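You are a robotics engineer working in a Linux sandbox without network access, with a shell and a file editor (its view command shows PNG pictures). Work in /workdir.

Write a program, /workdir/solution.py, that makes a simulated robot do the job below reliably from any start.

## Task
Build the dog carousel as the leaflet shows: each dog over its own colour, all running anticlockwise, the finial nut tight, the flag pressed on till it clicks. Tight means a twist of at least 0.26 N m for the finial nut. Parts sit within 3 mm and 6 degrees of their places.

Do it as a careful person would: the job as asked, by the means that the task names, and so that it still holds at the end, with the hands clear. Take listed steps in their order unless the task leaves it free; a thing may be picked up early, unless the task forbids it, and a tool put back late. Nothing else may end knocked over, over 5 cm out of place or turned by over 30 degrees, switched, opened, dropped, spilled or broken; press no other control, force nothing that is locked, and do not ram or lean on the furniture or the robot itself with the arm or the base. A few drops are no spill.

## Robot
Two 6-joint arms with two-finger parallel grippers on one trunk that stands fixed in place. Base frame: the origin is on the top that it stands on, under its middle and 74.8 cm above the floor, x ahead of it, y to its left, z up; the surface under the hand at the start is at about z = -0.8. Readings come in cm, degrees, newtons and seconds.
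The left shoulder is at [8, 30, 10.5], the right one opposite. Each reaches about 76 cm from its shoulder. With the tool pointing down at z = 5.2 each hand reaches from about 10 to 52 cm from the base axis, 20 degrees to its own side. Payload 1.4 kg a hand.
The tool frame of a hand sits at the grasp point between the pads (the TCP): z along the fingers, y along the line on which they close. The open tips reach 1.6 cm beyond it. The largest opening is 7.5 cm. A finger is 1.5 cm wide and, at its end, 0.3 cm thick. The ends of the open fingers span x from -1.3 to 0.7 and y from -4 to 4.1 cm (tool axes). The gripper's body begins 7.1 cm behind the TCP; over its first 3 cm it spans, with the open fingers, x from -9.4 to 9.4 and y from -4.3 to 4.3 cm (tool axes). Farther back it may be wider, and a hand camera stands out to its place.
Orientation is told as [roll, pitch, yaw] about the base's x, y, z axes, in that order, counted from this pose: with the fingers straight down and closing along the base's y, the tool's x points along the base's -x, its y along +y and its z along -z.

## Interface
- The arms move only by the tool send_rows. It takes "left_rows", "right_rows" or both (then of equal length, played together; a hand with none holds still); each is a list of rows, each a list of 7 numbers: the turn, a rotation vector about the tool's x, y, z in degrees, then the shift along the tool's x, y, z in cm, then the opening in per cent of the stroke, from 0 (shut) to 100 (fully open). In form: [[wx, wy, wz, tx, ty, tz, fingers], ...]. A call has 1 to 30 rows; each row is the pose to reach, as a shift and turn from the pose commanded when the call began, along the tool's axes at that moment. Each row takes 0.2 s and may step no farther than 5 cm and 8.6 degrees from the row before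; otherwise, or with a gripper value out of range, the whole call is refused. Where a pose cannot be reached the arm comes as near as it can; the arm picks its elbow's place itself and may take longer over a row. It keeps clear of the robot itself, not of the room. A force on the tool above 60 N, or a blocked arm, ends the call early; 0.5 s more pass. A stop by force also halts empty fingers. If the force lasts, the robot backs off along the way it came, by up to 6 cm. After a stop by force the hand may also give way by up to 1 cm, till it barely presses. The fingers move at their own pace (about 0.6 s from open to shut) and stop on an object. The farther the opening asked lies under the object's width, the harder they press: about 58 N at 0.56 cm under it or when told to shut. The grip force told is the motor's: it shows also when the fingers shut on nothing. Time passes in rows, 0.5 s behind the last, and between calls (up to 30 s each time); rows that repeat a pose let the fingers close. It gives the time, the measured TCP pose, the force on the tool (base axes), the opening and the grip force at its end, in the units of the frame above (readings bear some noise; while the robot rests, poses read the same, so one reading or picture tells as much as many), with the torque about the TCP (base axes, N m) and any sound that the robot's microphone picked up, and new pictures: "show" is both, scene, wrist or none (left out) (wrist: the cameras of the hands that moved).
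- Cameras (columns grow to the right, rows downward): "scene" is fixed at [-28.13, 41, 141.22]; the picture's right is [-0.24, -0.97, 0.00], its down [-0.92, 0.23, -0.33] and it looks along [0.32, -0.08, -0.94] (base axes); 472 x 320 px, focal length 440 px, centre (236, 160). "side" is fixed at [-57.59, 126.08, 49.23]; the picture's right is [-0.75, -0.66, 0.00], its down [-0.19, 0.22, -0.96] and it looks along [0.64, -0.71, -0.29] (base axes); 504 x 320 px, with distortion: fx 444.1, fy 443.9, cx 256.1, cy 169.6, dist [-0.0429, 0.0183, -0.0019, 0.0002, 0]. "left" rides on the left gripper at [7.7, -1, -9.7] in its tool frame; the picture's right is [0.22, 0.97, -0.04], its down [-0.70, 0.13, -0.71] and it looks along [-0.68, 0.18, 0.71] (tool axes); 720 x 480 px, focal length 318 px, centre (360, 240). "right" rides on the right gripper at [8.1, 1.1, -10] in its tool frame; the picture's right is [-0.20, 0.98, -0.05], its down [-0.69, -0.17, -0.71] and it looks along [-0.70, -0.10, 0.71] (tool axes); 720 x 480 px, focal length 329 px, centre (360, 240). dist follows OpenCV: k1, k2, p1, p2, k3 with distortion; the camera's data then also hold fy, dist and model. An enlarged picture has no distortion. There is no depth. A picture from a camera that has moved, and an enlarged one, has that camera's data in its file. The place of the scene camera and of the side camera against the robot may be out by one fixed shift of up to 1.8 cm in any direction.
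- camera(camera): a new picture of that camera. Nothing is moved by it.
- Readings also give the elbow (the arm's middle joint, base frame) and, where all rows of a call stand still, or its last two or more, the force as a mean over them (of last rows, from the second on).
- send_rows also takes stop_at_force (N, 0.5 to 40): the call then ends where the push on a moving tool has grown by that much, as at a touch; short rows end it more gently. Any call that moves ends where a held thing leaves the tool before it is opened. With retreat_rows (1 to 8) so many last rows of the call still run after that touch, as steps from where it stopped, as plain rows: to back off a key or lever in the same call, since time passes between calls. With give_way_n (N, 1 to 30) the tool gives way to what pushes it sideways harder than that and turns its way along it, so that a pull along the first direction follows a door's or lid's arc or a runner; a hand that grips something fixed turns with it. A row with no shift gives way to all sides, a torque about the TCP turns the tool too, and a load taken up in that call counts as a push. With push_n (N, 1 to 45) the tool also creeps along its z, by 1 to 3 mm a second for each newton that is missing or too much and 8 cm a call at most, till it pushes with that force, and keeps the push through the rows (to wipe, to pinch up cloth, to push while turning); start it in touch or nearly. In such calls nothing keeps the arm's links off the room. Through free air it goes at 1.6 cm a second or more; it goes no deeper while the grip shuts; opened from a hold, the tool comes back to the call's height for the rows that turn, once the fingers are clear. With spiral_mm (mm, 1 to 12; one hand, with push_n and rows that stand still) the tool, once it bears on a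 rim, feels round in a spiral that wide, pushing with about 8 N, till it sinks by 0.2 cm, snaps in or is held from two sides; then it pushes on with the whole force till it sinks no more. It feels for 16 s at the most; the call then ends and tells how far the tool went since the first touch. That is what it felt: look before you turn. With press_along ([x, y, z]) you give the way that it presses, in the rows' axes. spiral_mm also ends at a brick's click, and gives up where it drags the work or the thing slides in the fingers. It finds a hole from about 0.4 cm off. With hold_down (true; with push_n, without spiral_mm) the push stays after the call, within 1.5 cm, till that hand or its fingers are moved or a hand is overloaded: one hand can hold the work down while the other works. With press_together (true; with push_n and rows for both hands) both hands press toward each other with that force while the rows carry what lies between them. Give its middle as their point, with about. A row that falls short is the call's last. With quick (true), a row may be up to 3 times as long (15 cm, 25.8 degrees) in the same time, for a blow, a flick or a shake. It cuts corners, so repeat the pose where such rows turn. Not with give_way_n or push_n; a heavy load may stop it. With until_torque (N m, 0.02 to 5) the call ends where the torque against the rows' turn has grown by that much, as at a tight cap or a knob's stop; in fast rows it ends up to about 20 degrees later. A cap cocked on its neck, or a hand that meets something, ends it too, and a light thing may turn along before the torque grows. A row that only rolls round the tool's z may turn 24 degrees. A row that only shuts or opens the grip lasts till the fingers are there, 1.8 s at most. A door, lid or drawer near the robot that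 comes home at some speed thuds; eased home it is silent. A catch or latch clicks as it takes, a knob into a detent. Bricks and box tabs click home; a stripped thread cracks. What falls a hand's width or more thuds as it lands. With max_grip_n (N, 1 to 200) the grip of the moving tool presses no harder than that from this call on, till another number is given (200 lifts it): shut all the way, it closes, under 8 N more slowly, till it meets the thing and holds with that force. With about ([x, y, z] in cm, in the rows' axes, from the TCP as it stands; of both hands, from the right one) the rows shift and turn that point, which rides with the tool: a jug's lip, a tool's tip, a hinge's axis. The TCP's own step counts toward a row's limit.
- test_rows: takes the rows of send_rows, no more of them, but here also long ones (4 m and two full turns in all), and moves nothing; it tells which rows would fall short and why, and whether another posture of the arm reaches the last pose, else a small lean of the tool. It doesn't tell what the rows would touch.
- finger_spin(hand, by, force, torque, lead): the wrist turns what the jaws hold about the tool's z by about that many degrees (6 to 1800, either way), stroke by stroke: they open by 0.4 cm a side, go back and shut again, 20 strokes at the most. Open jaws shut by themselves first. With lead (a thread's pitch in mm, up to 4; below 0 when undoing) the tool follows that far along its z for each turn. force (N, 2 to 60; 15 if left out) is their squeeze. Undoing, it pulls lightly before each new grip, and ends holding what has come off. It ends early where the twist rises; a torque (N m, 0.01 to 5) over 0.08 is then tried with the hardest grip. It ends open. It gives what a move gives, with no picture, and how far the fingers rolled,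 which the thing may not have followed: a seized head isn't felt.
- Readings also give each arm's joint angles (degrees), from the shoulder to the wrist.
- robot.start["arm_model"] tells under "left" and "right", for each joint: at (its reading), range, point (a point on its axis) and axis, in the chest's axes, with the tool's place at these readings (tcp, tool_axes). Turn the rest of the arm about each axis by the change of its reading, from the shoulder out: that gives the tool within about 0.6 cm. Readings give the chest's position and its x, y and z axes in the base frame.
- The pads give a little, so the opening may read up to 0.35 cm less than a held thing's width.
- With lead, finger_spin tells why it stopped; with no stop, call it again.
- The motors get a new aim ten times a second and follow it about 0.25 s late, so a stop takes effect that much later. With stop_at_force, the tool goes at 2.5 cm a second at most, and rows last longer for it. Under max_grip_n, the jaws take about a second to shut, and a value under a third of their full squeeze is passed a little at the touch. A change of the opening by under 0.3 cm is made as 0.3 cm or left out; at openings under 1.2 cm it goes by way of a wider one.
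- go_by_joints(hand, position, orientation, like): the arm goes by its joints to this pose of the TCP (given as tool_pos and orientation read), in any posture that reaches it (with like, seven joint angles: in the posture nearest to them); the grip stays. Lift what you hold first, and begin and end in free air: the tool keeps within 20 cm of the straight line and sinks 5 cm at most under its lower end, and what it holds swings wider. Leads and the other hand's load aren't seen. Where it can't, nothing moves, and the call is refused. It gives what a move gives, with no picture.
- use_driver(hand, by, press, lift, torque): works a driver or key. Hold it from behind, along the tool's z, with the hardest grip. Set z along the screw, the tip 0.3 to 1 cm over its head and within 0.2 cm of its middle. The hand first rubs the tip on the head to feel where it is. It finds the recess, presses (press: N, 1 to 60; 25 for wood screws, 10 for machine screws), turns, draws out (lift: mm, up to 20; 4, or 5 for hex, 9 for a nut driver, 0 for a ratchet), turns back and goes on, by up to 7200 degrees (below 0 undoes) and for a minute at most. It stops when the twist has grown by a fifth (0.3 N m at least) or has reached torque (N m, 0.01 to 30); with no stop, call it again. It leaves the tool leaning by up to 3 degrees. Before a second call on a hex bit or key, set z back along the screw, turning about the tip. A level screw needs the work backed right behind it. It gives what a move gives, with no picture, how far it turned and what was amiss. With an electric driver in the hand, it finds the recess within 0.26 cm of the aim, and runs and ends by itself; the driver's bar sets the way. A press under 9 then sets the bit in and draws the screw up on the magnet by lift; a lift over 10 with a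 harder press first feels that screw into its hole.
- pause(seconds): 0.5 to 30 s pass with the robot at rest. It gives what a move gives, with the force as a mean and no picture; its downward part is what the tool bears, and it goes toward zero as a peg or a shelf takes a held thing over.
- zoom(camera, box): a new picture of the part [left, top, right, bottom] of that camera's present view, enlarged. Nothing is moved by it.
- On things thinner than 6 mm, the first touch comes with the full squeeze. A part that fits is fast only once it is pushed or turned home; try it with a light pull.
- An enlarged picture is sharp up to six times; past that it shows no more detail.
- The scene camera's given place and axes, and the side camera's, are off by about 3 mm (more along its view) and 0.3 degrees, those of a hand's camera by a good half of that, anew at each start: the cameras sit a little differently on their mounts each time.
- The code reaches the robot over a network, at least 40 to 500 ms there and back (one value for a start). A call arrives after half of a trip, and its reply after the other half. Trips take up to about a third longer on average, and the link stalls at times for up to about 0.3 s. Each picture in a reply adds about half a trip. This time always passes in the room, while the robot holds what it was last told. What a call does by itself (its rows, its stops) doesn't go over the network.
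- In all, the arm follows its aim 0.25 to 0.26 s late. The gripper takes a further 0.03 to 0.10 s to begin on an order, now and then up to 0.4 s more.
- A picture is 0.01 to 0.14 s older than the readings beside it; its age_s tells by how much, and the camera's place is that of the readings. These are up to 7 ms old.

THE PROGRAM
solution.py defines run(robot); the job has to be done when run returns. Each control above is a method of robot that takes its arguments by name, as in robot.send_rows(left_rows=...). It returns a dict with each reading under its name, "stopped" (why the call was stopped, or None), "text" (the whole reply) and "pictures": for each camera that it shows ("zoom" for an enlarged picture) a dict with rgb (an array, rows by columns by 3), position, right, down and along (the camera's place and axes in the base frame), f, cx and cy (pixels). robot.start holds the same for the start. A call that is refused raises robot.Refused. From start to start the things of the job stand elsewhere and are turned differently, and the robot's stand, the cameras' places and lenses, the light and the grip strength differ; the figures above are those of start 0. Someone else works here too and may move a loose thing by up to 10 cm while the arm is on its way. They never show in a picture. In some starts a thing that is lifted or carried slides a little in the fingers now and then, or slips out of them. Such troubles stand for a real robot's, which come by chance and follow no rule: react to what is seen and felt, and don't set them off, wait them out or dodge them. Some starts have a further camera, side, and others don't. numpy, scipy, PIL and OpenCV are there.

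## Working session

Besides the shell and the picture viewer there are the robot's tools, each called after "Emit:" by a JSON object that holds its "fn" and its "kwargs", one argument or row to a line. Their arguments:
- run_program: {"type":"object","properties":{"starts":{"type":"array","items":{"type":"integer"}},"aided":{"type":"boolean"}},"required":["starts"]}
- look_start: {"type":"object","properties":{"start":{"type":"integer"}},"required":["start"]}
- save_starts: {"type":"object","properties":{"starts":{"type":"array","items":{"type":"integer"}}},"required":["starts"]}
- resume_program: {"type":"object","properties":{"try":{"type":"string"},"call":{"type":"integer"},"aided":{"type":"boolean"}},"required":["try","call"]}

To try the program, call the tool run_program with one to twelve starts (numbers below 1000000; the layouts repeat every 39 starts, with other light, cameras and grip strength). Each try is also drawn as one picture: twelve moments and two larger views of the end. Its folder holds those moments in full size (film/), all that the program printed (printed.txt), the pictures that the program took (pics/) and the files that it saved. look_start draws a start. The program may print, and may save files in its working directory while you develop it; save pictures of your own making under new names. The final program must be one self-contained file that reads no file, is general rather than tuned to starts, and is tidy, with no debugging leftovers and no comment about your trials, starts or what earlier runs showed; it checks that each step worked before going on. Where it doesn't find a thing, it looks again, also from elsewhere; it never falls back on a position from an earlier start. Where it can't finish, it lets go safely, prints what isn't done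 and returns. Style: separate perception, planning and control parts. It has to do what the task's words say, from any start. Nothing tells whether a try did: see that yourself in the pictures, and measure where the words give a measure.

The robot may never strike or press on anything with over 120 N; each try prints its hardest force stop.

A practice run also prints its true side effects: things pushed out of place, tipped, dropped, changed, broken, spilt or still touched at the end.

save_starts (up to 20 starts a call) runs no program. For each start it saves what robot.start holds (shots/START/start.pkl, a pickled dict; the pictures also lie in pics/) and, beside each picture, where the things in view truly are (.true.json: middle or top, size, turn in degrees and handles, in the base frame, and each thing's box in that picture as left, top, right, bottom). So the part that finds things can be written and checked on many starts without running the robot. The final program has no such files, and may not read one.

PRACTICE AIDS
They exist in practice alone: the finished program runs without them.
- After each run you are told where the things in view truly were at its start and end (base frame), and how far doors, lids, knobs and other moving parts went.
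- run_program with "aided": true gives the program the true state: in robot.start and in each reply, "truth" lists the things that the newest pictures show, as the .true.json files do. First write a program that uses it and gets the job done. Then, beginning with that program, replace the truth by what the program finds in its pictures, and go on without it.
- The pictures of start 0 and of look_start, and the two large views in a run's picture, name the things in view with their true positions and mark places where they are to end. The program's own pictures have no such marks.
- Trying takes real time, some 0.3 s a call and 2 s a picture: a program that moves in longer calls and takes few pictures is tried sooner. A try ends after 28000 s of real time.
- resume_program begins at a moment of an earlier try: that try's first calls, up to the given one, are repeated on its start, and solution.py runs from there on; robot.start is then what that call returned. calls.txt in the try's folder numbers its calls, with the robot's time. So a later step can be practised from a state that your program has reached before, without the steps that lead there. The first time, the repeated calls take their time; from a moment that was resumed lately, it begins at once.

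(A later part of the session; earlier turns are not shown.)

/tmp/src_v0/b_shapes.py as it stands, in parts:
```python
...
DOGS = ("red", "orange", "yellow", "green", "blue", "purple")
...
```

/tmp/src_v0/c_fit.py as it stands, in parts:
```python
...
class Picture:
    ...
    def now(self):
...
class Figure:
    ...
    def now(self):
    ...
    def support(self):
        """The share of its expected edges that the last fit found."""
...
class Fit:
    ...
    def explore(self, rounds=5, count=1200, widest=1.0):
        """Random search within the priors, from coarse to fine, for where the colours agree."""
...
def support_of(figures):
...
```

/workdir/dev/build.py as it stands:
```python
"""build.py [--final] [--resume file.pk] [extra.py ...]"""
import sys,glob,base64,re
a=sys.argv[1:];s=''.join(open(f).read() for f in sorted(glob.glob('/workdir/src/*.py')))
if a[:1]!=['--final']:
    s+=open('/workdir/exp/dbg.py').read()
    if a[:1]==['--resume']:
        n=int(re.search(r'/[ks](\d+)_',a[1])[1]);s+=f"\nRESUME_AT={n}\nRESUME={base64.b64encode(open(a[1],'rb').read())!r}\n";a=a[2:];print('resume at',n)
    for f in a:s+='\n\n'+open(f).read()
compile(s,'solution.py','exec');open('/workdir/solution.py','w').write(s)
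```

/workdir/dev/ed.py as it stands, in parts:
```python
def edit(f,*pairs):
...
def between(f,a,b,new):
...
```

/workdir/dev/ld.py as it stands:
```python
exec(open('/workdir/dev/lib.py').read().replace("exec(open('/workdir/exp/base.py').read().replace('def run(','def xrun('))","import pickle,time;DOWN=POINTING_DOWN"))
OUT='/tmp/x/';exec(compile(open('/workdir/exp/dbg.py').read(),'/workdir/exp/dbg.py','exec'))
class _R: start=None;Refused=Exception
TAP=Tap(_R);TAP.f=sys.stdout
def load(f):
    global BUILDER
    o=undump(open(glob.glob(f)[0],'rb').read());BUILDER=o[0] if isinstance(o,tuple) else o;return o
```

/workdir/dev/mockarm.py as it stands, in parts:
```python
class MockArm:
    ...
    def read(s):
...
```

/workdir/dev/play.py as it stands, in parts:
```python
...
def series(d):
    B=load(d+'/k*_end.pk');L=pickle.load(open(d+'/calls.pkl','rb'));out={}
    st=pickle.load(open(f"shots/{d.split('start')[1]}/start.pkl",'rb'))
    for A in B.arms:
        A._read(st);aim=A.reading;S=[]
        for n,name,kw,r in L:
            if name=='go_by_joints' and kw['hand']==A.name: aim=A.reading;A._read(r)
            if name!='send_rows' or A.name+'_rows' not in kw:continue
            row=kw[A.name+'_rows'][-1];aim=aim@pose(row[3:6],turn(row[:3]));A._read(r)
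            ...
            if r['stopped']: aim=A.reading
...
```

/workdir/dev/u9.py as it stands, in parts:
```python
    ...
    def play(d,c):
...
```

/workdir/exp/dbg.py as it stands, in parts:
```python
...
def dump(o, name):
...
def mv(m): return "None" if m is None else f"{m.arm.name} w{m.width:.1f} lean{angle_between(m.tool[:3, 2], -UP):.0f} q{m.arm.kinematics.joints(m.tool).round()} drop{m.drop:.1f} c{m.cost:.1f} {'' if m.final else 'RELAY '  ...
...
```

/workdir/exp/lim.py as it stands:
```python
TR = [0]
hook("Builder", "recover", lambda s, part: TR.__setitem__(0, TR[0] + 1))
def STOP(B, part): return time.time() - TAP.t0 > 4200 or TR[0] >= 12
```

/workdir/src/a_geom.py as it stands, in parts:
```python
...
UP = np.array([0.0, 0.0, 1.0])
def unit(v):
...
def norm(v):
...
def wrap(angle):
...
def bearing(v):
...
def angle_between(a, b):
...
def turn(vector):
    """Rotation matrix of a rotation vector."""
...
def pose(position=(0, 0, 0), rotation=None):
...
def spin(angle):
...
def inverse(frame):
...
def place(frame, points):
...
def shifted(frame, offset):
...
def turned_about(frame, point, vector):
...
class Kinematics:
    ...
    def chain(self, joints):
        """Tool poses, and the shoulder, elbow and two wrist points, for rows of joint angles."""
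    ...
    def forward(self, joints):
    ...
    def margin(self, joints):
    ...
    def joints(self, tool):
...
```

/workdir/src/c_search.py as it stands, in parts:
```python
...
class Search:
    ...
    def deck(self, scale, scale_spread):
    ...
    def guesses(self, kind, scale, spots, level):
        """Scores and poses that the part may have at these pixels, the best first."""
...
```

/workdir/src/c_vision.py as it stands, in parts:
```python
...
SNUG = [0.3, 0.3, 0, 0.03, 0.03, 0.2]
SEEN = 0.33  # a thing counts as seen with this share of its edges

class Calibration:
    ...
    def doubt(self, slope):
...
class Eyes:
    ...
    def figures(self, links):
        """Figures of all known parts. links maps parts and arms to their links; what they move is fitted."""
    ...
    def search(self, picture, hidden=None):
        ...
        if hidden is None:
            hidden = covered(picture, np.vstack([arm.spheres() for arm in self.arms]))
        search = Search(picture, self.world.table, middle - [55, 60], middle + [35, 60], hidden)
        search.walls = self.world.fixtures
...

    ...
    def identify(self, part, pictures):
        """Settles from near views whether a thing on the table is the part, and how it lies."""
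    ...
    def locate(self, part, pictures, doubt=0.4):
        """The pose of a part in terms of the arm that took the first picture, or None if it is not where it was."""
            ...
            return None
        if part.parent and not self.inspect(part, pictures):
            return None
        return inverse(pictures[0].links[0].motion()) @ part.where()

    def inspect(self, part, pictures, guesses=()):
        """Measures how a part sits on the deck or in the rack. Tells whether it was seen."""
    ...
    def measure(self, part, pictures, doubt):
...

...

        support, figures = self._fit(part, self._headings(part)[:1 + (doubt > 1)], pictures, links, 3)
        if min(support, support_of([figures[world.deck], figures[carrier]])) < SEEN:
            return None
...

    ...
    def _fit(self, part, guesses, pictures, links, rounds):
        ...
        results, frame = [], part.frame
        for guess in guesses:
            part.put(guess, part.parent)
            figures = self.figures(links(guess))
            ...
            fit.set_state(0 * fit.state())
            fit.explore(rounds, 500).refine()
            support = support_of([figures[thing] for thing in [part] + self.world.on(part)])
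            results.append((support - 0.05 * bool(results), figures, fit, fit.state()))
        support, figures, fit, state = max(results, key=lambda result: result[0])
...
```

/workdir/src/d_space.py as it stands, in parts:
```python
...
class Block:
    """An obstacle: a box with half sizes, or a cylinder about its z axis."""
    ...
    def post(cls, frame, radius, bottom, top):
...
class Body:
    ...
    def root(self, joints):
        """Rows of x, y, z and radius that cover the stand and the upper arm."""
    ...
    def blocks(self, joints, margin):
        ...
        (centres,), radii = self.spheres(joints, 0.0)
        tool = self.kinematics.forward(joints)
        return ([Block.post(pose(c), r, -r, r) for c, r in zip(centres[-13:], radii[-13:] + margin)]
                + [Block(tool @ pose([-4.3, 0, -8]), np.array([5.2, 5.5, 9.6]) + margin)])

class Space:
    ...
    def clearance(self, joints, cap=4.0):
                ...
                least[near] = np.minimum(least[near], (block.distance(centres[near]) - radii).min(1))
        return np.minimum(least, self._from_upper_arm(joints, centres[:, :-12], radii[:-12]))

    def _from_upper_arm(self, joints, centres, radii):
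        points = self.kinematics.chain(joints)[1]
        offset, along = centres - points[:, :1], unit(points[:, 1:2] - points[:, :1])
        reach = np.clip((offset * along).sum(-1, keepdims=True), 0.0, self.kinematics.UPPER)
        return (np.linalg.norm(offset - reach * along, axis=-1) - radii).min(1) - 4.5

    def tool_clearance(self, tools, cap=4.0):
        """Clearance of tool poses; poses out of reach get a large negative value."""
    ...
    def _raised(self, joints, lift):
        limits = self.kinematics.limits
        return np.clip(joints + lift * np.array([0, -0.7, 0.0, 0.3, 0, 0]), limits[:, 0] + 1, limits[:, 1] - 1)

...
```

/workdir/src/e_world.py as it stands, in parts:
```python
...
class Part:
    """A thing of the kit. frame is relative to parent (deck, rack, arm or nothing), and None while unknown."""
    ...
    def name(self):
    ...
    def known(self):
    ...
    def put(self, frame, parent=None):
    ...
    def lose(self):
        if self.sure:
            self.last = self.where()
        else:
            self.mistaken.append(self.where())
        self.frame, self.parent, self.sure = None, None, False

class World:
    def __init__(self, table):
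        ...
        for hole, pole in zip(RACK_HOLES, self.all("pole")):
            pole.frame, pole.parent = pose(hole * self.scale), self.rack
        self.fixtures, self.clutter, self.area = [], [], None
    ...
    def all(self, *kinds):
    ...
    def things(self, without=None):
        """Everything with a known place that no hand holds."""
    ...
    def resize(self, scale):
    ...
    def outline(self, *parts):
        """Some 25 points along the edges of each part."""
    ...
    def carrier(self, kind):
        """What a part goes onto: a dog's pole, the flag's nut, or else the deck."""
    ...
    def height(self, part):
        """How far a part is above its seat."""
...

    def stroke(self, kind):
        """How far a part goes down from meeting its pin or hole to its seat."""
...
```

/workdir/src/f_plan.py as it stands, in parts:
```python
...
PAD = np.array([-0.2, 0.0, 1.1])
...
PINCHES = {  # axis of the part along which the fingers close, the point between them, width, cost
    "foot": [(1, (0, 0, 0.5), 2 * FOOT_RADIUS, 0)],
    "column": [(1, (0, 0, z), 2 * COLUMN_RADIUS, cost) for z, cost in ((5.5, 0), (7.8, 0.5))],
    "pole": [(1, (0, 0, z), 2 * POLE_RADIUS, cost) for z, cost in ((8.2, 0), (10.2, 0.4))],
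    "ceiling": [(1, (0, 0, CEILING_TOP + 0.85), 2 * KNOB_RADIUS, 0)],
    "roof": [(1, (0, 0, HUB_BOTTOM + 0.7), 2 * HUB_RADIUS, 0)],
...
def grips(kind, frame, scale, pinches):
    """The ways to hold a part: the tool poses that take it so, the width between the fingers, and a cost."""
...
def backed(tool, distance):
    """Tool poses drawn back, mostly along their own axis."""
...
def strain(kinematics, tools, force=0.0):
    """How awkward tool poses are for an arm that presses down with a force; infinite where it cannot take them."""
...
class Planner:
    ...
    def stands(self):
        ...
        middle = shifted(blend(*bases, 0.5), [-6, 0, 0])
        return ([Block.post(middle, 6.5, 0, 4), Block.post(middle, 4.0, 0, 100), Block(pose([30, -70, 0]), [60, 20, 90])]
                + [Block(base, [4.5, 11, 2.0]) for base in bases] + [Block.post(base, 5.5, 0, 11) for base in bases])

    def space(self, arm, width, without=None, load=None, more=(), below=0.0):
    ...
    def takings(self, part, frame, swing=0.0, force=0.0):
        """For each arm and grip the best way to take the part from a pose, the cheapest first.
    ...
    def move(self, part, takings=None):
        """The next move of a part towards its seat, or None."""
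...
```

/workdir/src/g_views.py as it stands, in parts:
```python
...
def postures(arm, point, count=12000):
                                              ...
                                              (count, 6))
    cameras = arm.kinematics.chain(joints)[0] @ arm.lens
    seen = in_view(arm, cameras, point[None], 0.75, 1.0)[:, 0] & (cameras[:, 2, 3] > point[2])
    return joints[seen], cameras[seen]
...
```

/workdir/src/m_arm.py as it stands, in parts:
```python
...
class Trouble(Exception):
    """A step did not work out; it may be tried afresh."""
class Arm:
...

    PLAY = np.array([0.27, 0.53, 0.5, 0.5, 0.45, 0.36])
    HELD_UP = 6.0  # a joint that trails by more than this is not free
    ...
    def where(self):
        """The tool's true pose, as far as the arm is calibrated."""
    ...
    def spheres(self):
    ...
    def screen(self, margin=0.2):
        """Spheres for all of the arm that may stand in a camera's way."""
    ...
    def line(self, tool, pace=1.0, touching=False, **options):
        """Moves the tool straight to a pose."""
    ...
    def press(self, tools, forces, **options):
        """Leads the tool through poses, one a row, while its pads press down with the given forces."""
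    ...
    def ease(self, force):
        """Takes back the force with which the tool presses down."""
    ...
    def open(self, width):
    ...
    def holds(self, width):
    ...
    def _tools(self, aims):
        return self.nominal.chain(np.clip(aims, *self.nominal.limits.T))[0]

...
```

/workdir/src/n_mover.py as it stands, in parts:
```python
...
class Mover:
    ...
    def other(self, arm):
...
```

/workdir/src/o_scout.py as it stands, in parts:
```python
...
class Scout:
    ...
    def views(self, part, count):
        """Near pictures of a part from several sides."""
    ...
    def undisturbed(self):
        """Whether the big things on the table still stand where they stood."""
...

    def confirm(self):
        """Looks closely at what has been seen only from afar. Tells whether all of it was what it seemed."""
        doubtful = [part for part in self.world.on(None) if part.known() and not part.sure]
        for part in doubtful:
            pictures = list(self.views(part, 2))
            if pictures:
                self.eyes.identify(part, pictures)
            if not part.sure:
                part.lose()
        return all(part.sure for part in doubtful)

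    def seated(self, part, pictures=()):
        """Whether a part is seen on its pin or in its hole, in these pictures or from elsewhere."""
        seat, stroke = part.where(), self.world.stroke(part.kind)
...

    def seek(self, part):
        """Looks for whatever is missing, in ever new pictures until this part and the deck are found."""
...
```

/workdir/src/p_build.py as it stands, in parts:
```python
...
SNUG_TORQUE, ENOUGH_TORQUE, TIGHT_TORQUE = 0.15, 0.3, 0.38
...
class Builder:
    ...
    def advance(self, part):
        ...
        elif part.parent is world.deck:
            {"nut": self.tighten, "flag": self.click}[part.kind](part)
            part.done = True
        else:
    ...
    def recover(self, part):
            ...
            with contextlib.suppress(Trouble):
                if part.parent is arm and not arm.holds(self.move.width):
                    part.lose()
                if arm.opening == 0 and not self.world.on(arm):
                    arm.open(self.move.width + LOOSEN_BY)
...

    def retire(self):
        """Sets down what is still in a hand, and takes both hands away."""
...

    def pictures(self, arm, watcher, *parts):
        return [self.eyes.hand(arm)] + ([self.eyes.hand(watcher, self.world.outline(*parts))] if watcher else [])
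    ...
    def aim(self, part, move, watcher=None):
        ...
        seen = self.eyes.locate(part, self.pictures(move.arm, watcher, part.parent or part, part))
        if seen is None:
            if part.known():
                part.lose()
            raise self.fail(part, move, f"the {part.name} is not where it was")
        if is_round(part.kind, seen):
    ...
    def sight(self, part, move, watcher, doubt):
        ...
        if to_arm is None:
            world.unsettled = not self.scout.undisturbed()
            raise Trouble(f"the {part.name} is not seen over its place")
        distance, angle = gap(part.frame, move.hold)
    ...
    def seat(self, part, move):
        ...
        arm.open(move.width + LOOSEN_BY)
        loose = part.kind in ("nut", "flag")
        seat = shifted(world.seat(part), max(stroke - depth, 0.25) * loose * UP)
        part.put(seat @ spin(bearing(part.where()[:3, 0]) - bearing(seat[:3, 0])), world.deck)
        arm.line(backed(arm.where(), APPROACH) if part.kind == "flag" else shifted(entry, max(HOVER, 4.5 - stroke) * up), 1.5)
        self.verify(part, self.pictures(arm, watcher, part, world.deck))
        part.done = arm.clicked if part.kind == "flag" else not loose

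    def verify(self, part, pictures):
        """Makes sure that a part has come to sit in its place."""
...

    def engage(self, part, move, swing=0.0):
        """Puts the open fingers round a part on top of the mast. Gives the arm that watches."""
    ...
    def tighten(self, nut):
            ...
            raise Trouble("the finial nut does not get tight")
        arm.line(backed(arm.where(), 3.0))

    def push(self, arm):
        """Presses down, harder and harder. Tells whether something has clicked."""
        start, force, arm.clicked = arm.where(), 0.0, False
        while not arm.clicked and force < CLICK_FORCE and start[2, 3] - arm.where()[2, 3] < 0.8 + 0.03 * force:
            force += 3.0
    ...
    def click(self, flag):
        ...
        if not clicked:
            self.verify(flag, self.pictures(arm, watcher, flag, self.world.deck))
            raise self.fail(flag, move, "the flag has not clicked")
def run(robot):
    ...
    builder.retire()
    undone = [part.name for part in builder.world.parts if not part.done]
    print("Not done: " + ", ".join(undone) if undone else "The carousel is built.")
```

View /workdir/v/a.png

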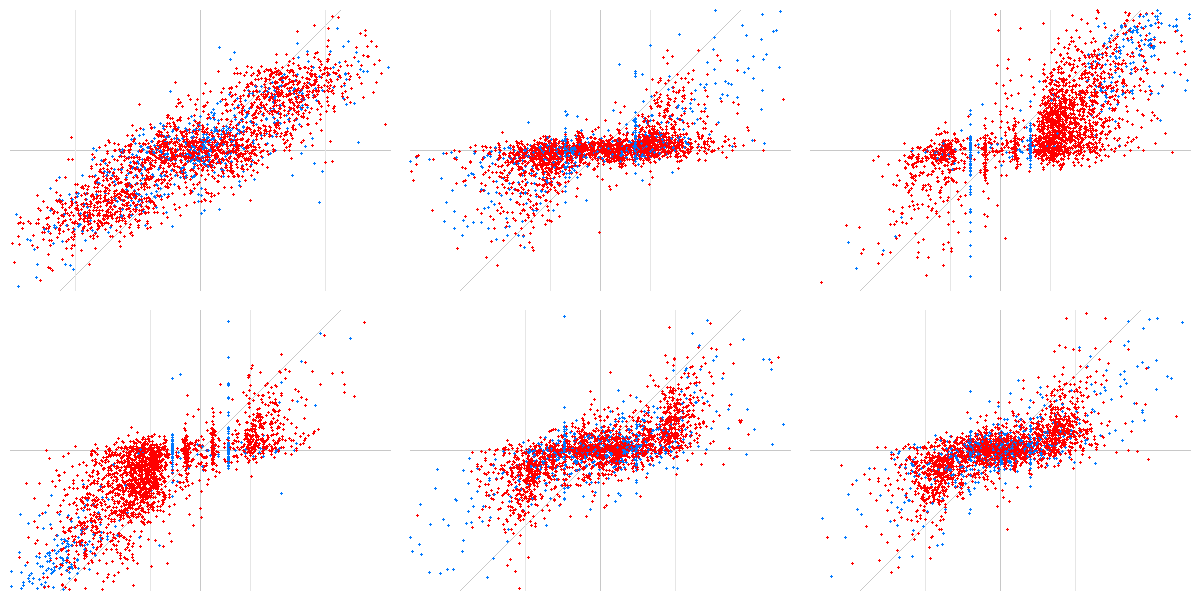

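```bash
cd /workdir && export OMP_NUM_THREADS=1 && cat > dev/over.py <<'E'
import sys
A_=sys.argv[1:];__name__='x'
exec(open('/workdir/dev/play.py').read())
rows=[]
for d in A_:
    B=load(d+'/k*_end.pk');M={}
    stop=min([int(f.split('/k')[1][:4]) for f in glob.glob(d+'/k*_nut.pk')]+[9999])
    for l in open(d+'/moves.txt'):
        m=re.search(r'err \[(.*?)\]',l)
        if m: M[int(l.split()[0])]=np.array(m.group(1).split(),float)
    for A,(h,S) in zip(B.arms,series(d).items()):
        for pp,p,s in zip(S,S[1:],S[2:]):
            if s[0] in M and 110<s[0]<stop:
                T=A.kinematics.forward(s[3]);e=M[s[0]];G_=pose(T[:3,3]-e[3:],turn(-e[:3])@T[:3,:3]);g=A.kinematics.joints(G_)
                rows.append((g-p[3],s[3]-g,p[3]-pp[3],s[2]-s[3],p[2]-p[3],np.full(6,s[1]),e))
R=np.array(rows);pickle.dump(R,open('/tmp/R2.pk','wb'))
print('tool err rms',np.sqrt((R[:,6]**2).mean(0)),'median xy',np.median(np.hypot(R[:,6,3],R[:,6,4])).round(3),'p90',np.percentile(np.hypot(R[:,6,3],R[:,6,4]),90).round(3))
for j in range(6):
    st,e,pv=R[:,0,j],R[:,1,j],R[:,2,j];o=[]
    for lo,hi in ((0,.05),(.05,.15),(.15,.4),(.4,1),(1,50)):
        for rev in (0,1):
            k=(np.abs(st)>=lo)&(np.abs(st)<hi)&((st*pv<0)==rev);x=(e*np.sign(st))[k]
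            o.append(f"{np.median(x):+.2f}/{np.subtract(*np.percentile(x,[84,16]))/2:.2f}({len(x)})".replace('0.','.') if len(x)>4 else '-')
        o.append('|')
    print(j,*o)
E
python3 dev/over.py runs/030_start{1,2,3,4,5}
```

```text
tool err rms [0.19 0.2  0.13 0.07 0.07 0.15] median xy 0.071 p90 0.143
0 -.01/.07(404) -.02/.07(665) | +.01/.09(151) +.10/.08(1049) | -.00/.11(115) +.08/.07(397) | +.01/.14(50) +.01/.13(28) | -.01/.21(16) -.06/.18(9) |
1 -.03/.07(335) -.00/.06(331) | -.06/.10(409) -.03/.08(442) | -.11/.18(438) -.13/.12(351) | -.12/.24(217) -.24/.32(108) | -.14/.40(140) -.28/.33(113) |
2 -.01/.11(98) -.03/.13(93) | +.00/.19(185) -.06/.14(108) | -.02/.26(693) -.11/.24(288) | -.06/.33(533) -.16/.32(164) | -.11/.28(534) -.16/.33(188) |
3 +.00/.15(126) -.02/.13(136) | +.01/.18(188) +.00/.13(151) | -.02/.21(637) -.04/.22(250) | -.06/.29(511) -.12/.24(143) | -.12/.29(533) -.19/.29(209) |
4 -.02/.06(514) -.01/.06(741) | -.00/.11(253) +.03/.10(793) | -.10/.18(134) +.01/.13(352) | -.15/.20(42) -.00/.15(43) | -.35/.18(8) - |
5 -.01/.06(514) -.01/.07(753) | +.01/.11(255) +.01/.09(793) | -.04/.18(150) -.02/.14(304) | -.00/.17(47) -.03/.21(34) | -.16/.30(23) -.26/.22(11) |
```

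```bash
cd /workdir && export OMP_NUM_THREADS=1 && sed -n 30,36p src/b_shapes.py; cat dev/ed.py; cat > /tmp/t.py <<'E'
exec(open('/workdir/dev/ld.py').read())
for k in DOGS: PINCHES[k]=[(1,(1.8,0,2.5),1.2,0),(1,(2.1,0,2.6),1.2,0),(1,(-1.9,0,2.2),1.2,0),(1,(1.2,0,2.6),1.2,0)]
for f in ('runs/030_start5/k0873*','runs/030_start1/k0961*','runs/030_start2/k0838*'):
    B=load(f);w=B.world
    for d in w.all(*DOGS):
        print(d.kind,[mv(m)[:-20].split('q')[0]+f'c{m.cost:.1f}'+str(place(inverse(m.hold),PAD).round(1)[[0,2]]) for m in B.planner.takings(d,d.where())[:3]])
E
python3 /tmp/t.py
```

```text
DOG_OUTLINE = [(-1.77, 0), (-1.1, 0), (-1.1, 0.15), (-1.2, 0.33), (-1.14, 0.78), (-1.05, 0.85), (0.89, 0.85),
               (1.02, 0), (1.67, 0), (1.67, 0.15), (1.49, 0.32), (1.4, 1.0), (1.55, 1.2), (1.6, 1.45), (1.55, 1.72),
               (1.75, 2.08), (1.94, 2.16), (2.37, 2.07), (2.55, 2.15), (2.61, 2.33), (2.52, 2.53), (2.17, 2.65),
               (1.92, 2.92), (1.62, 3.0), (1.32, 2.9), (1.09, 2.62), (0.79, 2.04), (-1.23, 2.02), (-1.58, 1.9),
               (-1.83, 2.1), (-2.03, 2.62), (-2.15, 2.67), (-2.27, 2.55), (-2.06, 1.95), (-1.76, 1.6),
               (-1.76, 1.3), (-1.63, 1.03)]

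def edit(f,*pairs):
    s=open(f).read()
    for a,b in zip(pairs[::2],pairs[1::2]):
        assert s.count(a)==1,(f,a,s.count(a))
        s=s.replace(a,b)
    open(f,'w').write(s)
def between(f,a,b,new):
    s=open(f).read();assert s.count(a)==1,(a,s.count(a));i=s.index(a);j=s.index(b,i+1) if b else len(s)
    open(f,'w').write(s[:i]+new+s[j:])
blue []
green []
yellow []
orange []
red []
purple []
blue []
green []
yellow []
orange []
red []
purple []
blue []
green []
yellow []
orange []
red []
purple []
```

```bash
cd /workdir && export OMP_NUM_THREADS=1 && cat > /tmp/t.py <<'E'
exec(open('/workdir/dev/ld.py').read())
P=[(1,(1.8,0,2.6),1.2,0),(1,(-1.9,0,2.3),1.2,0),(1,(0,0,1.8),1.2,0)]
for f in ('runs/030_start5/k0873*','runs/030_start1/k0961*'):
    B=load(f);w=B.world
    for d in w.all(*DOGS):
        res=[]
        for p in P:
            best=(-9,)
            for (tools,width,c),arm in itertools.product(grips(d.kind,d.where(),w.scale,[p]),B.arms):
                for side in (0,-15,15,-30,30):
                    T=turned_about(tools[0],place(tools[0],PAD),side*d.where()[:3,0])
                    if not np.isfinite(strain(arm.kinematics,[T]))[0]:continue
                    r=B.planner.space(arm,width+.9,d).tool_clearance([T])[0]
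                    if side==0: best=max(best,(round(r,2),arm.name[0],round(angle_between(T[:3,2],-UP)),round(T[2,0],1)))
            res.append(' '.join(map(str,best)))
        print(d.kind,res)
E
python3 /tmp/t.py; ls runs/030_start5/pics | wc -l; ls runs/030_start5/o0842*
```

```text
blue ['-0.08 l 10 -0.2', '-0.17 l 34 -0.6', '-0.27 r 28 -0.5']
green ['-0.02 l 10 -0.2', '-0.1 l 34 -0.6', '-0.28 r 22 -0.4']
yellow ['-0.08 r 34 -0.6', '-0.19 r 10 -0.2', '-0.34 r 22 -0.4']
orange ['-0.04 r 10 -0.2', '-0.18 r 34 -0.6', '-0.24 r 28 -0.5']
red ['-0.07 r 10 -0.2', '-0.15 r 34 -0.6', '-0.34 r 22 -0.4']
purple ['0.06 r 10 -0.2', '-0.17 r 34 -0.6', '-0.27 r 22 -0.4']
blue ['-0.12 l 10 -0.2', '-0.13 l 16 -0.3', '-0.41 l 22 -0.4']
green ['-0.26 l 40 -0.6', '-0.16 l 16 -0.3', '-0.38 l 28 -0.5']
yellow ['0.01 l 40 -0.6', '-0.02 l 10 -0.2', '-0.15 l 22 -0.4']
orange ['-0.07 l 10 -0.2', '-0.2 l 16 -0.3', '-0.28 l 28 -0.5']
red ['-0.12 l 16 -0.3', '-0.19 l 34 -0.6', '-0.29 l 28 -0.5']
purple ['-0.22 l 16 -0.3', '-0.36 l 34 -0.6', '-0.4 l 28 -0.5']
540
runs/030_start5/o0842_mea_purple_0.jpg
runs/030_start5/o0842_mea_purple_1.jpg
```

```bash
cd /workdir && export OMP_NUM_THREADS=1 && cat > /tmp/e.py <<'E'
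exec(open('dev/ed.py').read())
edit('src/m_arm.py','[0.27, 0.53,','[0.16, 0.53,',
'np.clip(aims, *self.nominal.limits.T)','np.clip(aims, *(self.nominal.limits + [0.3, -0.3]).T)')
edit('src/f_plan.py','''        return ([Block.post(middle, 6.5, 0, 4), Block.post(middle, 4.0, 0, 100), Block(pose([30, -70, 0]), [60, 20, 90])]
''','''        return ([Block.post(middle, 6.5, 0, 4), Block(shifted(middle, [-16, 0, 0]), [19, 5, 100]),
                 Block(pose([30, -70, 0]), [60, 20, 90])]
''')
edit('src/d_space.py','''        tool = self.kinematics.forward(joints)
        return ([Block.post(pose(c), r, -r, r) for c, r in zip(centres[-13:], radii[-13:] + margin)]
                + [Block(tool @ pose([-4.3, 0, -8]), np.array([5.2, 5.5, 9.6]) + margin)])''',
'''        balls = np.vstack([np.column_stack([centres, radii])[-13:], self.root(joints)[2:4]]) + [0, 0, 0, margin]
        hand = Block(self.kinematics.forward(joints) @ pose([-4.3, 0, -8]), np.array([5.2, 5.5, 9.6]) + margin)
        return [Block.post(pose(centre), radius, -radius, radius) for *centre, radius in balls] + [hand]''',
'''        return np.minimum(least, self._from_upper_arm(joints, centres[:, :-12], radii[:-12]))

    def _from_upper_arm(self, joints, centres, radii):
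        points = self.kinematics.chain(joints)[1]
        offset, along = centres - points[:, :1], unit(points[:, 1:2] - points[:, :1])
        reach = np.clip((offset * along).sum(-1, keepdims=True), 0.0, self.kinematics.UPPER)
        return (np.linalg.norm(offset - reach * along, axis=-1) - radii).min(1) - 4.5
''','''        return np.minimum(least, self._from_itself(joints, centres[:, :-12], radii[:-12]))

    def _from_itself(self, joints, centres, radii):
        """How well the hand keeps off the upper arm, and the wrist off the axis about which the arm swings."""
        points = self.kinematics.chain(joints)[1] - self.kinematics.base
        offset, along = centres - self.kinematics.base - points[:, :1], unit(points[:, 1:2] - points[:, :1])
        reach = np.clip((offset * along).sum(-1, keepdims=True), 0.0, self.kinematics.UPPER)
        ahead = (points[:, 3, :2] * unit(points[:, 0, :2])).sum(1)
        return np.minimum((np.linalg.norm(offset - reach * along, axis=-1) - radii).min(1), ahead) - 4.5
''','limits[:, 0] + 1, limits[:, 1] - 1)','limits[:, 0] + 3, limits[:, 1] - 3)')
edit('src/g_views.py','''    cameras = arm.kinematics.chain(joints)[0] @ arm.lens
    seen''','''    joints = joints[arm.kinematics.margin(joints) > 3]
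    cameras = arm.kinematics.chain(joints)[0] @ arm.lens
    seen''')
edit('src/c_vision.py','np.vstack([arm.spheres() for arm in self.arms]))\n        search','np.vstack([arm.screen(0) for arm in self.arms]))\n        search',
'''        for guess in guesses:
            part.put(guess, part.parent)''','''        for guess, roaming in [(guess, rounds) for guess in guesses] + [(guesses[0], 0)]:
            if not roaming and max(result[0] for result in results) > CLEARLY_SEEN:
                break
            part.put(guess, part.parent)''','fit.explore(rounds, 500)','fit.explore(roaming, 500)',
'support - 0.05 * bool(results), figures','support - 0.05 * (guess is not guesses[0]), figures',
'SEEN = 0.33  # a thing counts as seen with this share of its edges','SEEN, CLEARLY_SEEN = 0.33, 0.6  # shares of the edges of a thing that are found in a picture')
edit('src/e_world.py','''            pole.frame, pole.parent = pose(hole * self.scale), self.rack''','''            pole.frame, pole.parent, pole.sure = pose(hole * self.scale), self.rack, True''',
'        if self.sure:\n            self.last','        if self.sure or self.parent:\n            self.last',
'''    def stroke(self, kind):''','''    def skew(self, part):
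        """By how much a part is turned from its seat, anticlockwise."""
        return wrap(bearing(part.where()[:3, 0]) - bearing(self.seat(part)[:3, 0]))

    def mount(self, part, height=0.0):
        """Takes a part to be on its pin or in its hole, turned as it is now."""
        part.put(shifted(self.seat(part), height * UP) @ spin(self.skew(part)), self.deck)

    def stroke(self, kind):''')
between('src/o_scout.py','    def confirm(self):','    def seated','''    def confirm(self):
        """Looks closely at all that is in doubt. Tells whether it was what it seemed."""
        doubtful = [part for part in self.world.things() if not part.sure]
        for part in filter(Part.known, doubtful):
            if part.parent:
                part.sure = self.seated(part)
            elif pictures := list(self.views(part, 2)):
                self.eyes.identify(part, pictures)
            if part.known() and not part.sure:
                part.lose()
        return all(part.sure for part in doubtful)

''')
between('src/o_scout.py','    def seated','    def seek','''    def seated(self, part):
        """Whether a part is seen from any side on its pin or in its hole, at any height."""
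        seat, stroke = part.where(), self.world.stroke(part.kind)
        others = [shifted(seat, height * UP) for height in np.arange(0.8, stroke + 0.4, 0.8)]
        others += [seat @ spin(angle) for angle in range(20, 360, 20) if part.kind in DOGS + ("flag",)]
        for picture in self.views(part, 3):
            if self.eyes.locate(part, [picture]) is not None:
                return True
            if not part.known() or self.eyes.inspect(part, [picture], others):
                return part.known()
        return False

''')
edit('src/p_build.py','''            {"nut": self.tighten, "flag": self.click}[part.kind](part)
''','''            {"nut": self.tighten, "flag": self.click}.get(part.kind, self.accept)(part)
''',
'''                if part.parent is arm and not arm.holds(self.move.width):
                    part.lose()
''','''                if part.parent is arm and not arm.holds(self.move.width):
                    self.dropped(part)
''',
'''    def retire(self):''','''    def dropped(self, part):
        """A part that slips out over its place may have fallen into it; elsewhere it has to be sought."""
        if self.world.deck.known() and norm((part.where() - self.world.seat(part))[:2, 3]) < 1.0:
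            self.world.mount(part)
            part.sure = False
        else:
            part.lose()

    def retire(self):''',
'''        if seen is None:
            if part.known():
                part.lose()
            raise''','''        if seen is None:
            raise''',
'''        loose = part.kind in ("nut", "flag")
        seat = shifted(world.seat(part), max(stroke - depth, 0.25) * loose * UP)
        part.put(seat @ spin(bearing(part.where()[:3, 0]) - bearing(seat[:3, 0])), world.deck)
''','''        world.mount(part, max(stroke - depth, 0.25) * (part.kind in ("nut", "flag")))
''',
'''        self.verify(part, self.pictures(arm, watcher, part, world.deck))
        part.done = arm.clicked if part.kind == "flag" else not loose
''','''        self.verify(part, arm, watcher)
        part.done = part.kind == "flag" and arm.clicked
''',
'self.verify(flag, self.pictures(arm, watcher, flag, self.world.deck))','self.verify(flag, arm, watcher)',
'''        arm.line(backed(arm.where(), 3.0))
''','''        arm.line(backed(arm.where(), 3.0))
        self.verify(nut, arm, watcher)
        if self.world.height(nut) > 0.35:
            self.twist = 0.0
            raise Trouble("the finial nut is stiff before it is down")
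''',
'''    undone = [part.name for part in builder.world.parts if not part.done]
''','''    undone = builder.undone()
''',
'''    def pictures(self''','''    def undone(self):
        """What is left of the job."""
        return ([f"mounting the {part.name}" for part in self.world.parts if not part.done]
                + ["getting the finial nut tight"] * bool(self.twist < ENOUGH_TORQUE))

    def pictures(self''')
between('src/p_build.py','    def verify(self','    def engage','''    def verify(self, part, arm, watcher):
        """Makes sure that a part is on its pin or in its hole."""
        if self.eyes.locate(part, self.pictures(arm, watcher, part, self.world.deck), 0.2) is None:
            raise Trouble(f"the {part.name} is not seen in its place")

    def accept(self, part):
        """A part that has stuck on its way down has to be taken off and put on anew."""
        if self.world.height(part) > 0.3:
            part.put(part.where())
            raise Trouble(f"the {part.name} has not slid home")

''')
edit('src/c_vision.py','''        if part.parent and not self.inspect(part, pictures):
            return None
''','''        if part.parent and not self.inspect(part, pictures):
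            part.sure = False
            return None
''')
E
python3 /tmp/e.py; for s in 0 1 2 3 4 5; do dev/lg runs/030_start$s 'inspect .*seat' 200 | grep -v -E 'nut|flag' | sed -E 's/.*inspect (...)[a-z]* ([.0-9]+).*seat\[[^ ]+ ([^]]+)\].*/\1\2:\3/' | tr '\n' ' '; echo; done; sed -n 140,252p src/c_search.py
```

```text
foo.90:.02 col.89:.07 pol.76:-.06 pol.73:-.06 pol.50:-.02 
foo.95:.03 col.89:.08 pol.75:-.06 pol.71:-.05 pol.82:-.05 pol.69:-.05 pol.67:-.06 pol.75:-.04 blu.88:-.03 gre.77:-.03 yel.79:-.03 ora.78:-.02 red.89:-.03 pur.75:-.02 cei.91:-.13 roo.84:-.06 
foo.79:.03 col.91:.07 pol.78:-.04 pol.74:-.05 pol.75:-.04 pol.74:-.06 pol.68:-.05 pol.65:-.05 blu.90:-.04 gre.83:-.01 yel.85:-.03 ora.97:-.04 red.96:-.03 pur.64:-.02 cei.97:-.13 roo.87:-.05 
foo.60:.03 col.73:.07 pol.54:-.06 pol.82:-.05 pol.73:-.05 pol.56:-.06 pol.66:-.06 pol.69:-.05 blu.82:-.03 gre.81:-.01 yel.72:-.02 ora.92:-.03 red.83:-.04 pur.67:-.02 cei.84:-.12 
foo.97:.04 col.90:.08 pol.81:-.04 pol.70:-.05 pol.82:-.05 pol.61:-.04 pol.72:-.03 pol.81:-.04 
foo.87:-. col.90:.04 pol.52:-.08 pol.51:-.09 pol.52:-.04 pol.63:-.08 pol.66:-.06 pol.52:-.07 blu.80:-.03 gre.74:-.05 yel.44:-.04 ora.91:-.05 red.86:-.05 pur.80:-.04 cei.82:-.13 roo.74:-.05 
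    def clutter(self):
        """Whatever else lies about."""
        value = np.float32(self.colours[2])
        reach = disc(max(1, 0.2 * self.sharpness))
        odd = ~self._table_like() | (cv2.erode(value, reach) < 0.55 * cv2.dilate(value, reach))
        odd &= cv2.dilate(np.uint8(self.taken != 0), disc(0.7 * self.sharpness)) == 0
        plan = Plan(self.picture, self.low, self.high, 0.5)
        return Clutter(plan, plan.blurred(plan.lay(odd, self.table + 1.0), 0.5) > 0.35, self.table)

    def _table_like(self):
        hue, saturation, _ = self.colours
        own_hue, own, _ = hue_of(self.picture.palette.table)
        return (np.abs(wrap(hue - own_hue)) * own < 6) & (saturation > 0.45 * own) & (saturation < own + 0.22)

    def _bands(self):
        """Thin white and thin gold streaks, as on the poles."""
        reach = disc(0.8 * self.sharpness)
        return (cv2.morphologyEx(np.float32(-self.colours[1]), cv2.MORPH_TOPHAT, reach) * self.like("white"),
                cv2.morphologyEx(self.like("gold"), cv2.MORPH_TOPHAT, reach))

    def rack(self, scale, holes):
        """The rack, found by the poles that stand in the given holes."""
        plan = Plan(self.picture, self.low, self.high, 0.2)
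        white, gold = (plan.blurred(sum(plan.lay(layer, self.table + z * scale) for z in np.arange(4, 12.2, 0.45)),
                                    0.15) for layer in self._bands())
        pole = np.sqrt(white * np.sqrt(gold + 0.3) + 1e-6)
        angles = np.arange(0, 180 if len(holes) == len(RACK_HOLES) else 360, 4)
        scores = (sum(plan.fetched(pole, hole) for hole in place(spin(angle), holes * scale))
                  for angle in angles)
        racks = [rack_figures(frame, scale, [Link(frame[:3, 3], [0, 0, 2, 0.2, 0.2, 0])], holes)
                 for frame in plan.peaks(scores, angles, self.table, 12) if self._open(frame[:3, 3])][:4]
        for figures in racks:
            Fit([self.picture], figures + self.known).refine((4, 2.5))
        best = max(racks, key=support_of, default=[])
        return best[0] if support_of(best) > 0.15 else None

    def part(self, kind, scale, level, shunned=(), last=None):
        """The loose part of this kind as a fitted figure, or None. It lies at level, most likely near last."""
        spots = self._spots(kind, level, shunned)
        near = [spot for spot in spots if last is not None and norm(self.picture.on_level(spot, level)[:2] - last[:2, 3]) < 13]
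        return self._best(kind, scale, near[:4], level) or self._best(kind, scale, spots[:6], level)

    def guesses(self, kind, scale, spots, level):
        """Scores and poses that the part may have at these pixels, the best first."""
        return sorted((guess for spot in spots for guess in self._guesses(kind, scale, spot, level)), key=lambda g: -g[0])

    def _best(self, kind, scale, spots, level):
        guesses = self.guesses(kind, scale, spots, level)
        best = None
        for score, frame in guesses[:5]:
            if score > max(0.2, guesses[0][0] - 0.2):
                figure = Figure(kind, frame, scale, [sliding(kind, frame, scale, 6, 0.3)])
                Fit([self.picture], [figure] + self.known).refine((5, 3, 2.5))
                figure.merit = score + figure.support()
                if figure.support() > 0.3 and figure.found > 10 and figure.merit > (best.merit if best else 0.95):
                    best = figure
        return best

    def _open(self, point):
        """Whether a point lies in the searched area with no leaflet before it."""
        sight = point + unit(self.eye - point) * np.arange(0.0, 40.0)[:, None]
        return (((point[:2] > self.low) & (point[:2] < self.high)).all()
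                and all(wall.distance(sight).min() > -0.5 for wall in self.walls))

    def _spots(self, kind, level, shunned):
        """Pixels in the middle of patches that have the part's colour and about its size."""
        shrink = min(1.0, 3.0 / self.sharpness)
        size = SHAPES[kind][0][0].bound * (1.8 if kind == "flag" else 1.0) * self.sharpness * shrink

        def blurred(layer, share):
            small = cv2.resize(layer, None, fx=shrink, fy=shrink, interpolation=cv2.INTER_AREA)
            return cv2.GaussianBlur(small, (0, 0), share * size)

        like = self.like(MAIN_PAINT[kind]) ** 2
        if kind == "pole":
            white, gold = (cv2.GaussianBlur(layer, (0, 0), 0.5 * self.sharpness) for layer in self._bands())
            like = np.sqrt(white * (gold + 0.01))
        answer = blurred(like, 0.45) - blurred(like, 1.0)
        rows, columns = np.nonzero((answer == cv2.dilate(answer, disc(size / 2))) & (answer > 0.1 * answer.max()))
        spots = (np.stack([columns, rows], 1)[np.argsort(-answer[rows, columns])[:60]] + 0.5) / shrink
        return [spot for spot, point in zip(spots, self.picture.on_level(spots, level + 1.0))
                if self._open(point) and all(norm(point[:2] - other[:2, 3]) > 2.5 for other in shunned)]

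    def _guesses(self, kind, scale, spot, level):
        """Scores and poses of the part's likeness laid over a spot, for every way that it may lie."""
        bound = np.linalg.norm(outline_points(kind) - middle_of(kind), axis=1).max()
        half, free = (30, 18) if kind == "pole" else (20, 10)
        step = 1.4 * bound * self.picture.f / self.picture.project(self.picture.on_level(spot, level))[1] / half
        grid = np.float32(spot + step * np.stack(np.mgrid[-half - free:half + free + 1,
                                                          -half - free:half + free + 1][::-1], -1))
        taken = cv2.remap(np.float32(self.taken), grid, None, cv2.INTER_NEAREST).astype(int)
        window = functools.cache(lambda name: cv2.remap(self.likeness(name), grid, None, 1) * (taken & alike(name) == 0))
        rays = self.picture.rays(grid[free:-free, free:-free]).reshape(-1, 3)

        def amount(name, mask):
            return cv2.matchTemplate(window(name), np.float32(mask), cv2.TM_CCORR)

        for rest in rests(kind):
            height = level + place(rest, middle_of(kind))[2] * scale
            doubt = 0.0 if rest[2, 2] > 0.95 or kind in ("flag", "pole") else 0.12 if rest[2, 2] > -0.5 else 0.25
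            found = []
            for angle in [0] if is_round(kind, rest) else range(0, 360, 4 if kind == "pole" else 15):
                frame = pose([*self.picture.on_level(spot, height)[:2], level]) @ spin(angle) @ scaled(rest, scale)
                paints = cast([Figure(kind, frame, scale)], self.eye, rays)[1].reshape(2 * half + 1, -1)
                body = np.uint8(paints != NOTHING)
                ring = cv2.dilate(body, disc(6)) - cv2.dilate(body, disc(1))
                score = sum(amount(list(PAINTS)[p], paints == p) for p in np.unique(paints[body > 0])) / body.sum()
                score -= amount(MAIN_PAINT[kind], ring) / math.sqrt(ring.sum() * body.sum()) + doubt
                y, x = np.unravel_index(score.argmax(), score.shape)
                shift = self.picture.on_level(grid[y + half, x + half], height) - self.picture.on_level(spot, height)
                found.append((float(score[y, x]), shifted(frame, shift)))
            yield from (guess for k, guess in enumerate(found)
                        if guess[0] >= max(found[k - 1][0], found[(k + 1) % len(found)][0]))
```

```bash
cd /workdir && export OMP_NUM_THREADS=1 && cat > /tmp/e.py <<'E'
exec(open('dev/ed.py').read())
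edit('src/e_world.py','self.frame, self.parent, self.sure = None, None, False','self.frame, self.parent, self.sure, self.done = None, None, False, False')
edit('src/c_vision.py','if min(support, support_of([figures[world.deck], figures[carrier]])) < SEEN:','if min(support, support_of([figures[world.deck], figures[carrier]]), 1.5 * figures[carrier].support()) < SEEN:')
edit('src/p_build.py','            world.unsettled = not self.scout.undisturbed()\n            raise Trouble(f"the {part.name} is not seen over','            world.unsettled, carrier.sure = not self.scout.undisturbed(), False\n            raise Trouble(f"the {part.name} is not seen over','height(part) > 0.3:','height(part) > 0.27:')
E
python3 /tmp/e.py
cat > exp/pushpics.py <<'E'
def _push(self, arm):
    w = self.world; flag = w.all("flag")[0]; other = self.mover.other(arm); ims = []
    around = np.vstack([w.outline(flag, w.all("nut")[0]) + d for d in (0, UP)])
    def pic(t):
        im = np.vstack([cv2.resize(np.uint8(np.clip(p.rgb[..., ::-1] * 150 / p.level, 0, 255)), (360, 240))[:, 60:300] for p in (self.eyes.hand(other, around), self.eyes.hand(arm, around))])
        im = np.ascontiguousarray(im); cv2.putText(im, t, (4, 18), 0, .6, (0, 255, 255), 2); ims.append(im)
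    start, force, arm.clicked = arm.where(), 0.0, False
    pic("0")
    while force < 42 and start[2, 3] - arm.where()[2, 3] < 0.8 + 0.03 * force:
        force += 3.0
        if arm.press([start] * 2, [force - 1.5, force]): break
        if force in (6, 15, 24, 33, 42): pic(f"{force:.0f}" + "c" * arm.clicked)
    cv2.imwrite(f"o{TAP.n:04d}_push.jpg", np.hstack(ims))
    arm.ease(force)
    return arm.clicked
Builder.push = _push
E
cat dev/mock.py | head -5; timeout 550 python3 dev/mock.py 4 2>&1 | tail -5
```

```text
exec(open('/workdir/dev/lib.py').read().replace("exec(open('/workdir/exp/base.py').read().replace('def run(','def xrun('))","import pickle,time;DOWN=POINTING_DOWN"));exec(open('/workdir/dev/mockarm.py').read())
import colorsys,shutil
COL=np.array([np.array(colorsys.hsv_to_rgb(h%360/360,s,{'dark':.1,'gilt':.85,'wine':.45,'white':.95,'steel':.7,'cream':.85}.get(n,.7)))*255 for n,(h,t,s) in PAINTS.items()]+[[125,112,66]]);COL[PAINT['stripes']]=COL[0]
class Mock:
    class Refused(Exception):pass
Trying again: the nut is not to be found
Trying again: the nut is not to be found
Giving up: the nut could not be mounted
Not done: mounting the nut, mounting the flag, getting the finial nut tight
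calls 2035 wall 421 cpu 418
```

```bash
cd /workdir && export OMP_NUM_THREADS=1 && d=$(ls -dt /tmp/m*/ mock*/ 2>/dev/null | head -1); echo $d; dev/lg $d 'TROUBLE|LOSE|Error|inspect nut' 150 | head -12; python3 dev/build.py exp/lim.py exp/pushpics.py
```

```text
grep: TROUBLE|LOSE|Error|inspect: No such file or directory
grep: nut/log.txt: No such file or directory
```

```bash
cd /workdir && export OMP_NUM_THREADS=1 && tail -4 dev/mock.py | cut -c1-250; d=$(dirname $(find /tmp /workdir -name log.txt -mmin -40 -size +5k 2>/dev/null | head -1)); echo $d; dev/lg $d 'TROUBLE|LOSE|Error|inspect nut' 150 | head -10; python3 dev/build.py exp/lim.py exp/pushpics.py; python3 -c "import ast;ast.parse(open('solution.py').read())"
```

```text
    n=int(sys.argv[1]);OUT=f'/workdir/m/{n}/';shutil.rmtree(OUT,True);os.makedirs(OUT)
    exec(compile(open('/workdir/exp/dbg.py').read(),'/workdir/exp/dbg.py','exec'))
    for f in sys.argv[2:]:exec(compile(open(f).read(),f,'exec'))
    run(Mock(n))
/workdir/m/4
1029 inspect nut .03 n130 g1 p2 d[.01 -.01 . -. -.01 -.09] seat[15.57 .16]
1029 !! TROUBLE the nut is not seen in its place
1034 inspect nut .00 n57 g1 p1 d[. . . . -. -.] seat[15.57 .25]
1034 inspect nut .00 n57 g2 p1 d[. . . . -. -.] seat[15.57 .25]
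1037 inspect nut .06 n96 g1 p1 d[.01 -.01 -. -. -. -.11] seat[15.57 .14]
1037 inspect nut .06 n96 g2 p1 d[.01 -.01 -. -. -. -.11] seat[15.57 .14]
1040 inspect nut .14 n79 g1 p1 d[.01 . -. -. -. -.22] seat[15.57 .03]
1040 inspect nut .14 n79 g2 p1 d[.01 . -. -. -. -.22] seat[15.57 .03]
1040 !! LOSE nut confirm 
1128 !! TROUBLE the nut is not to be found
```

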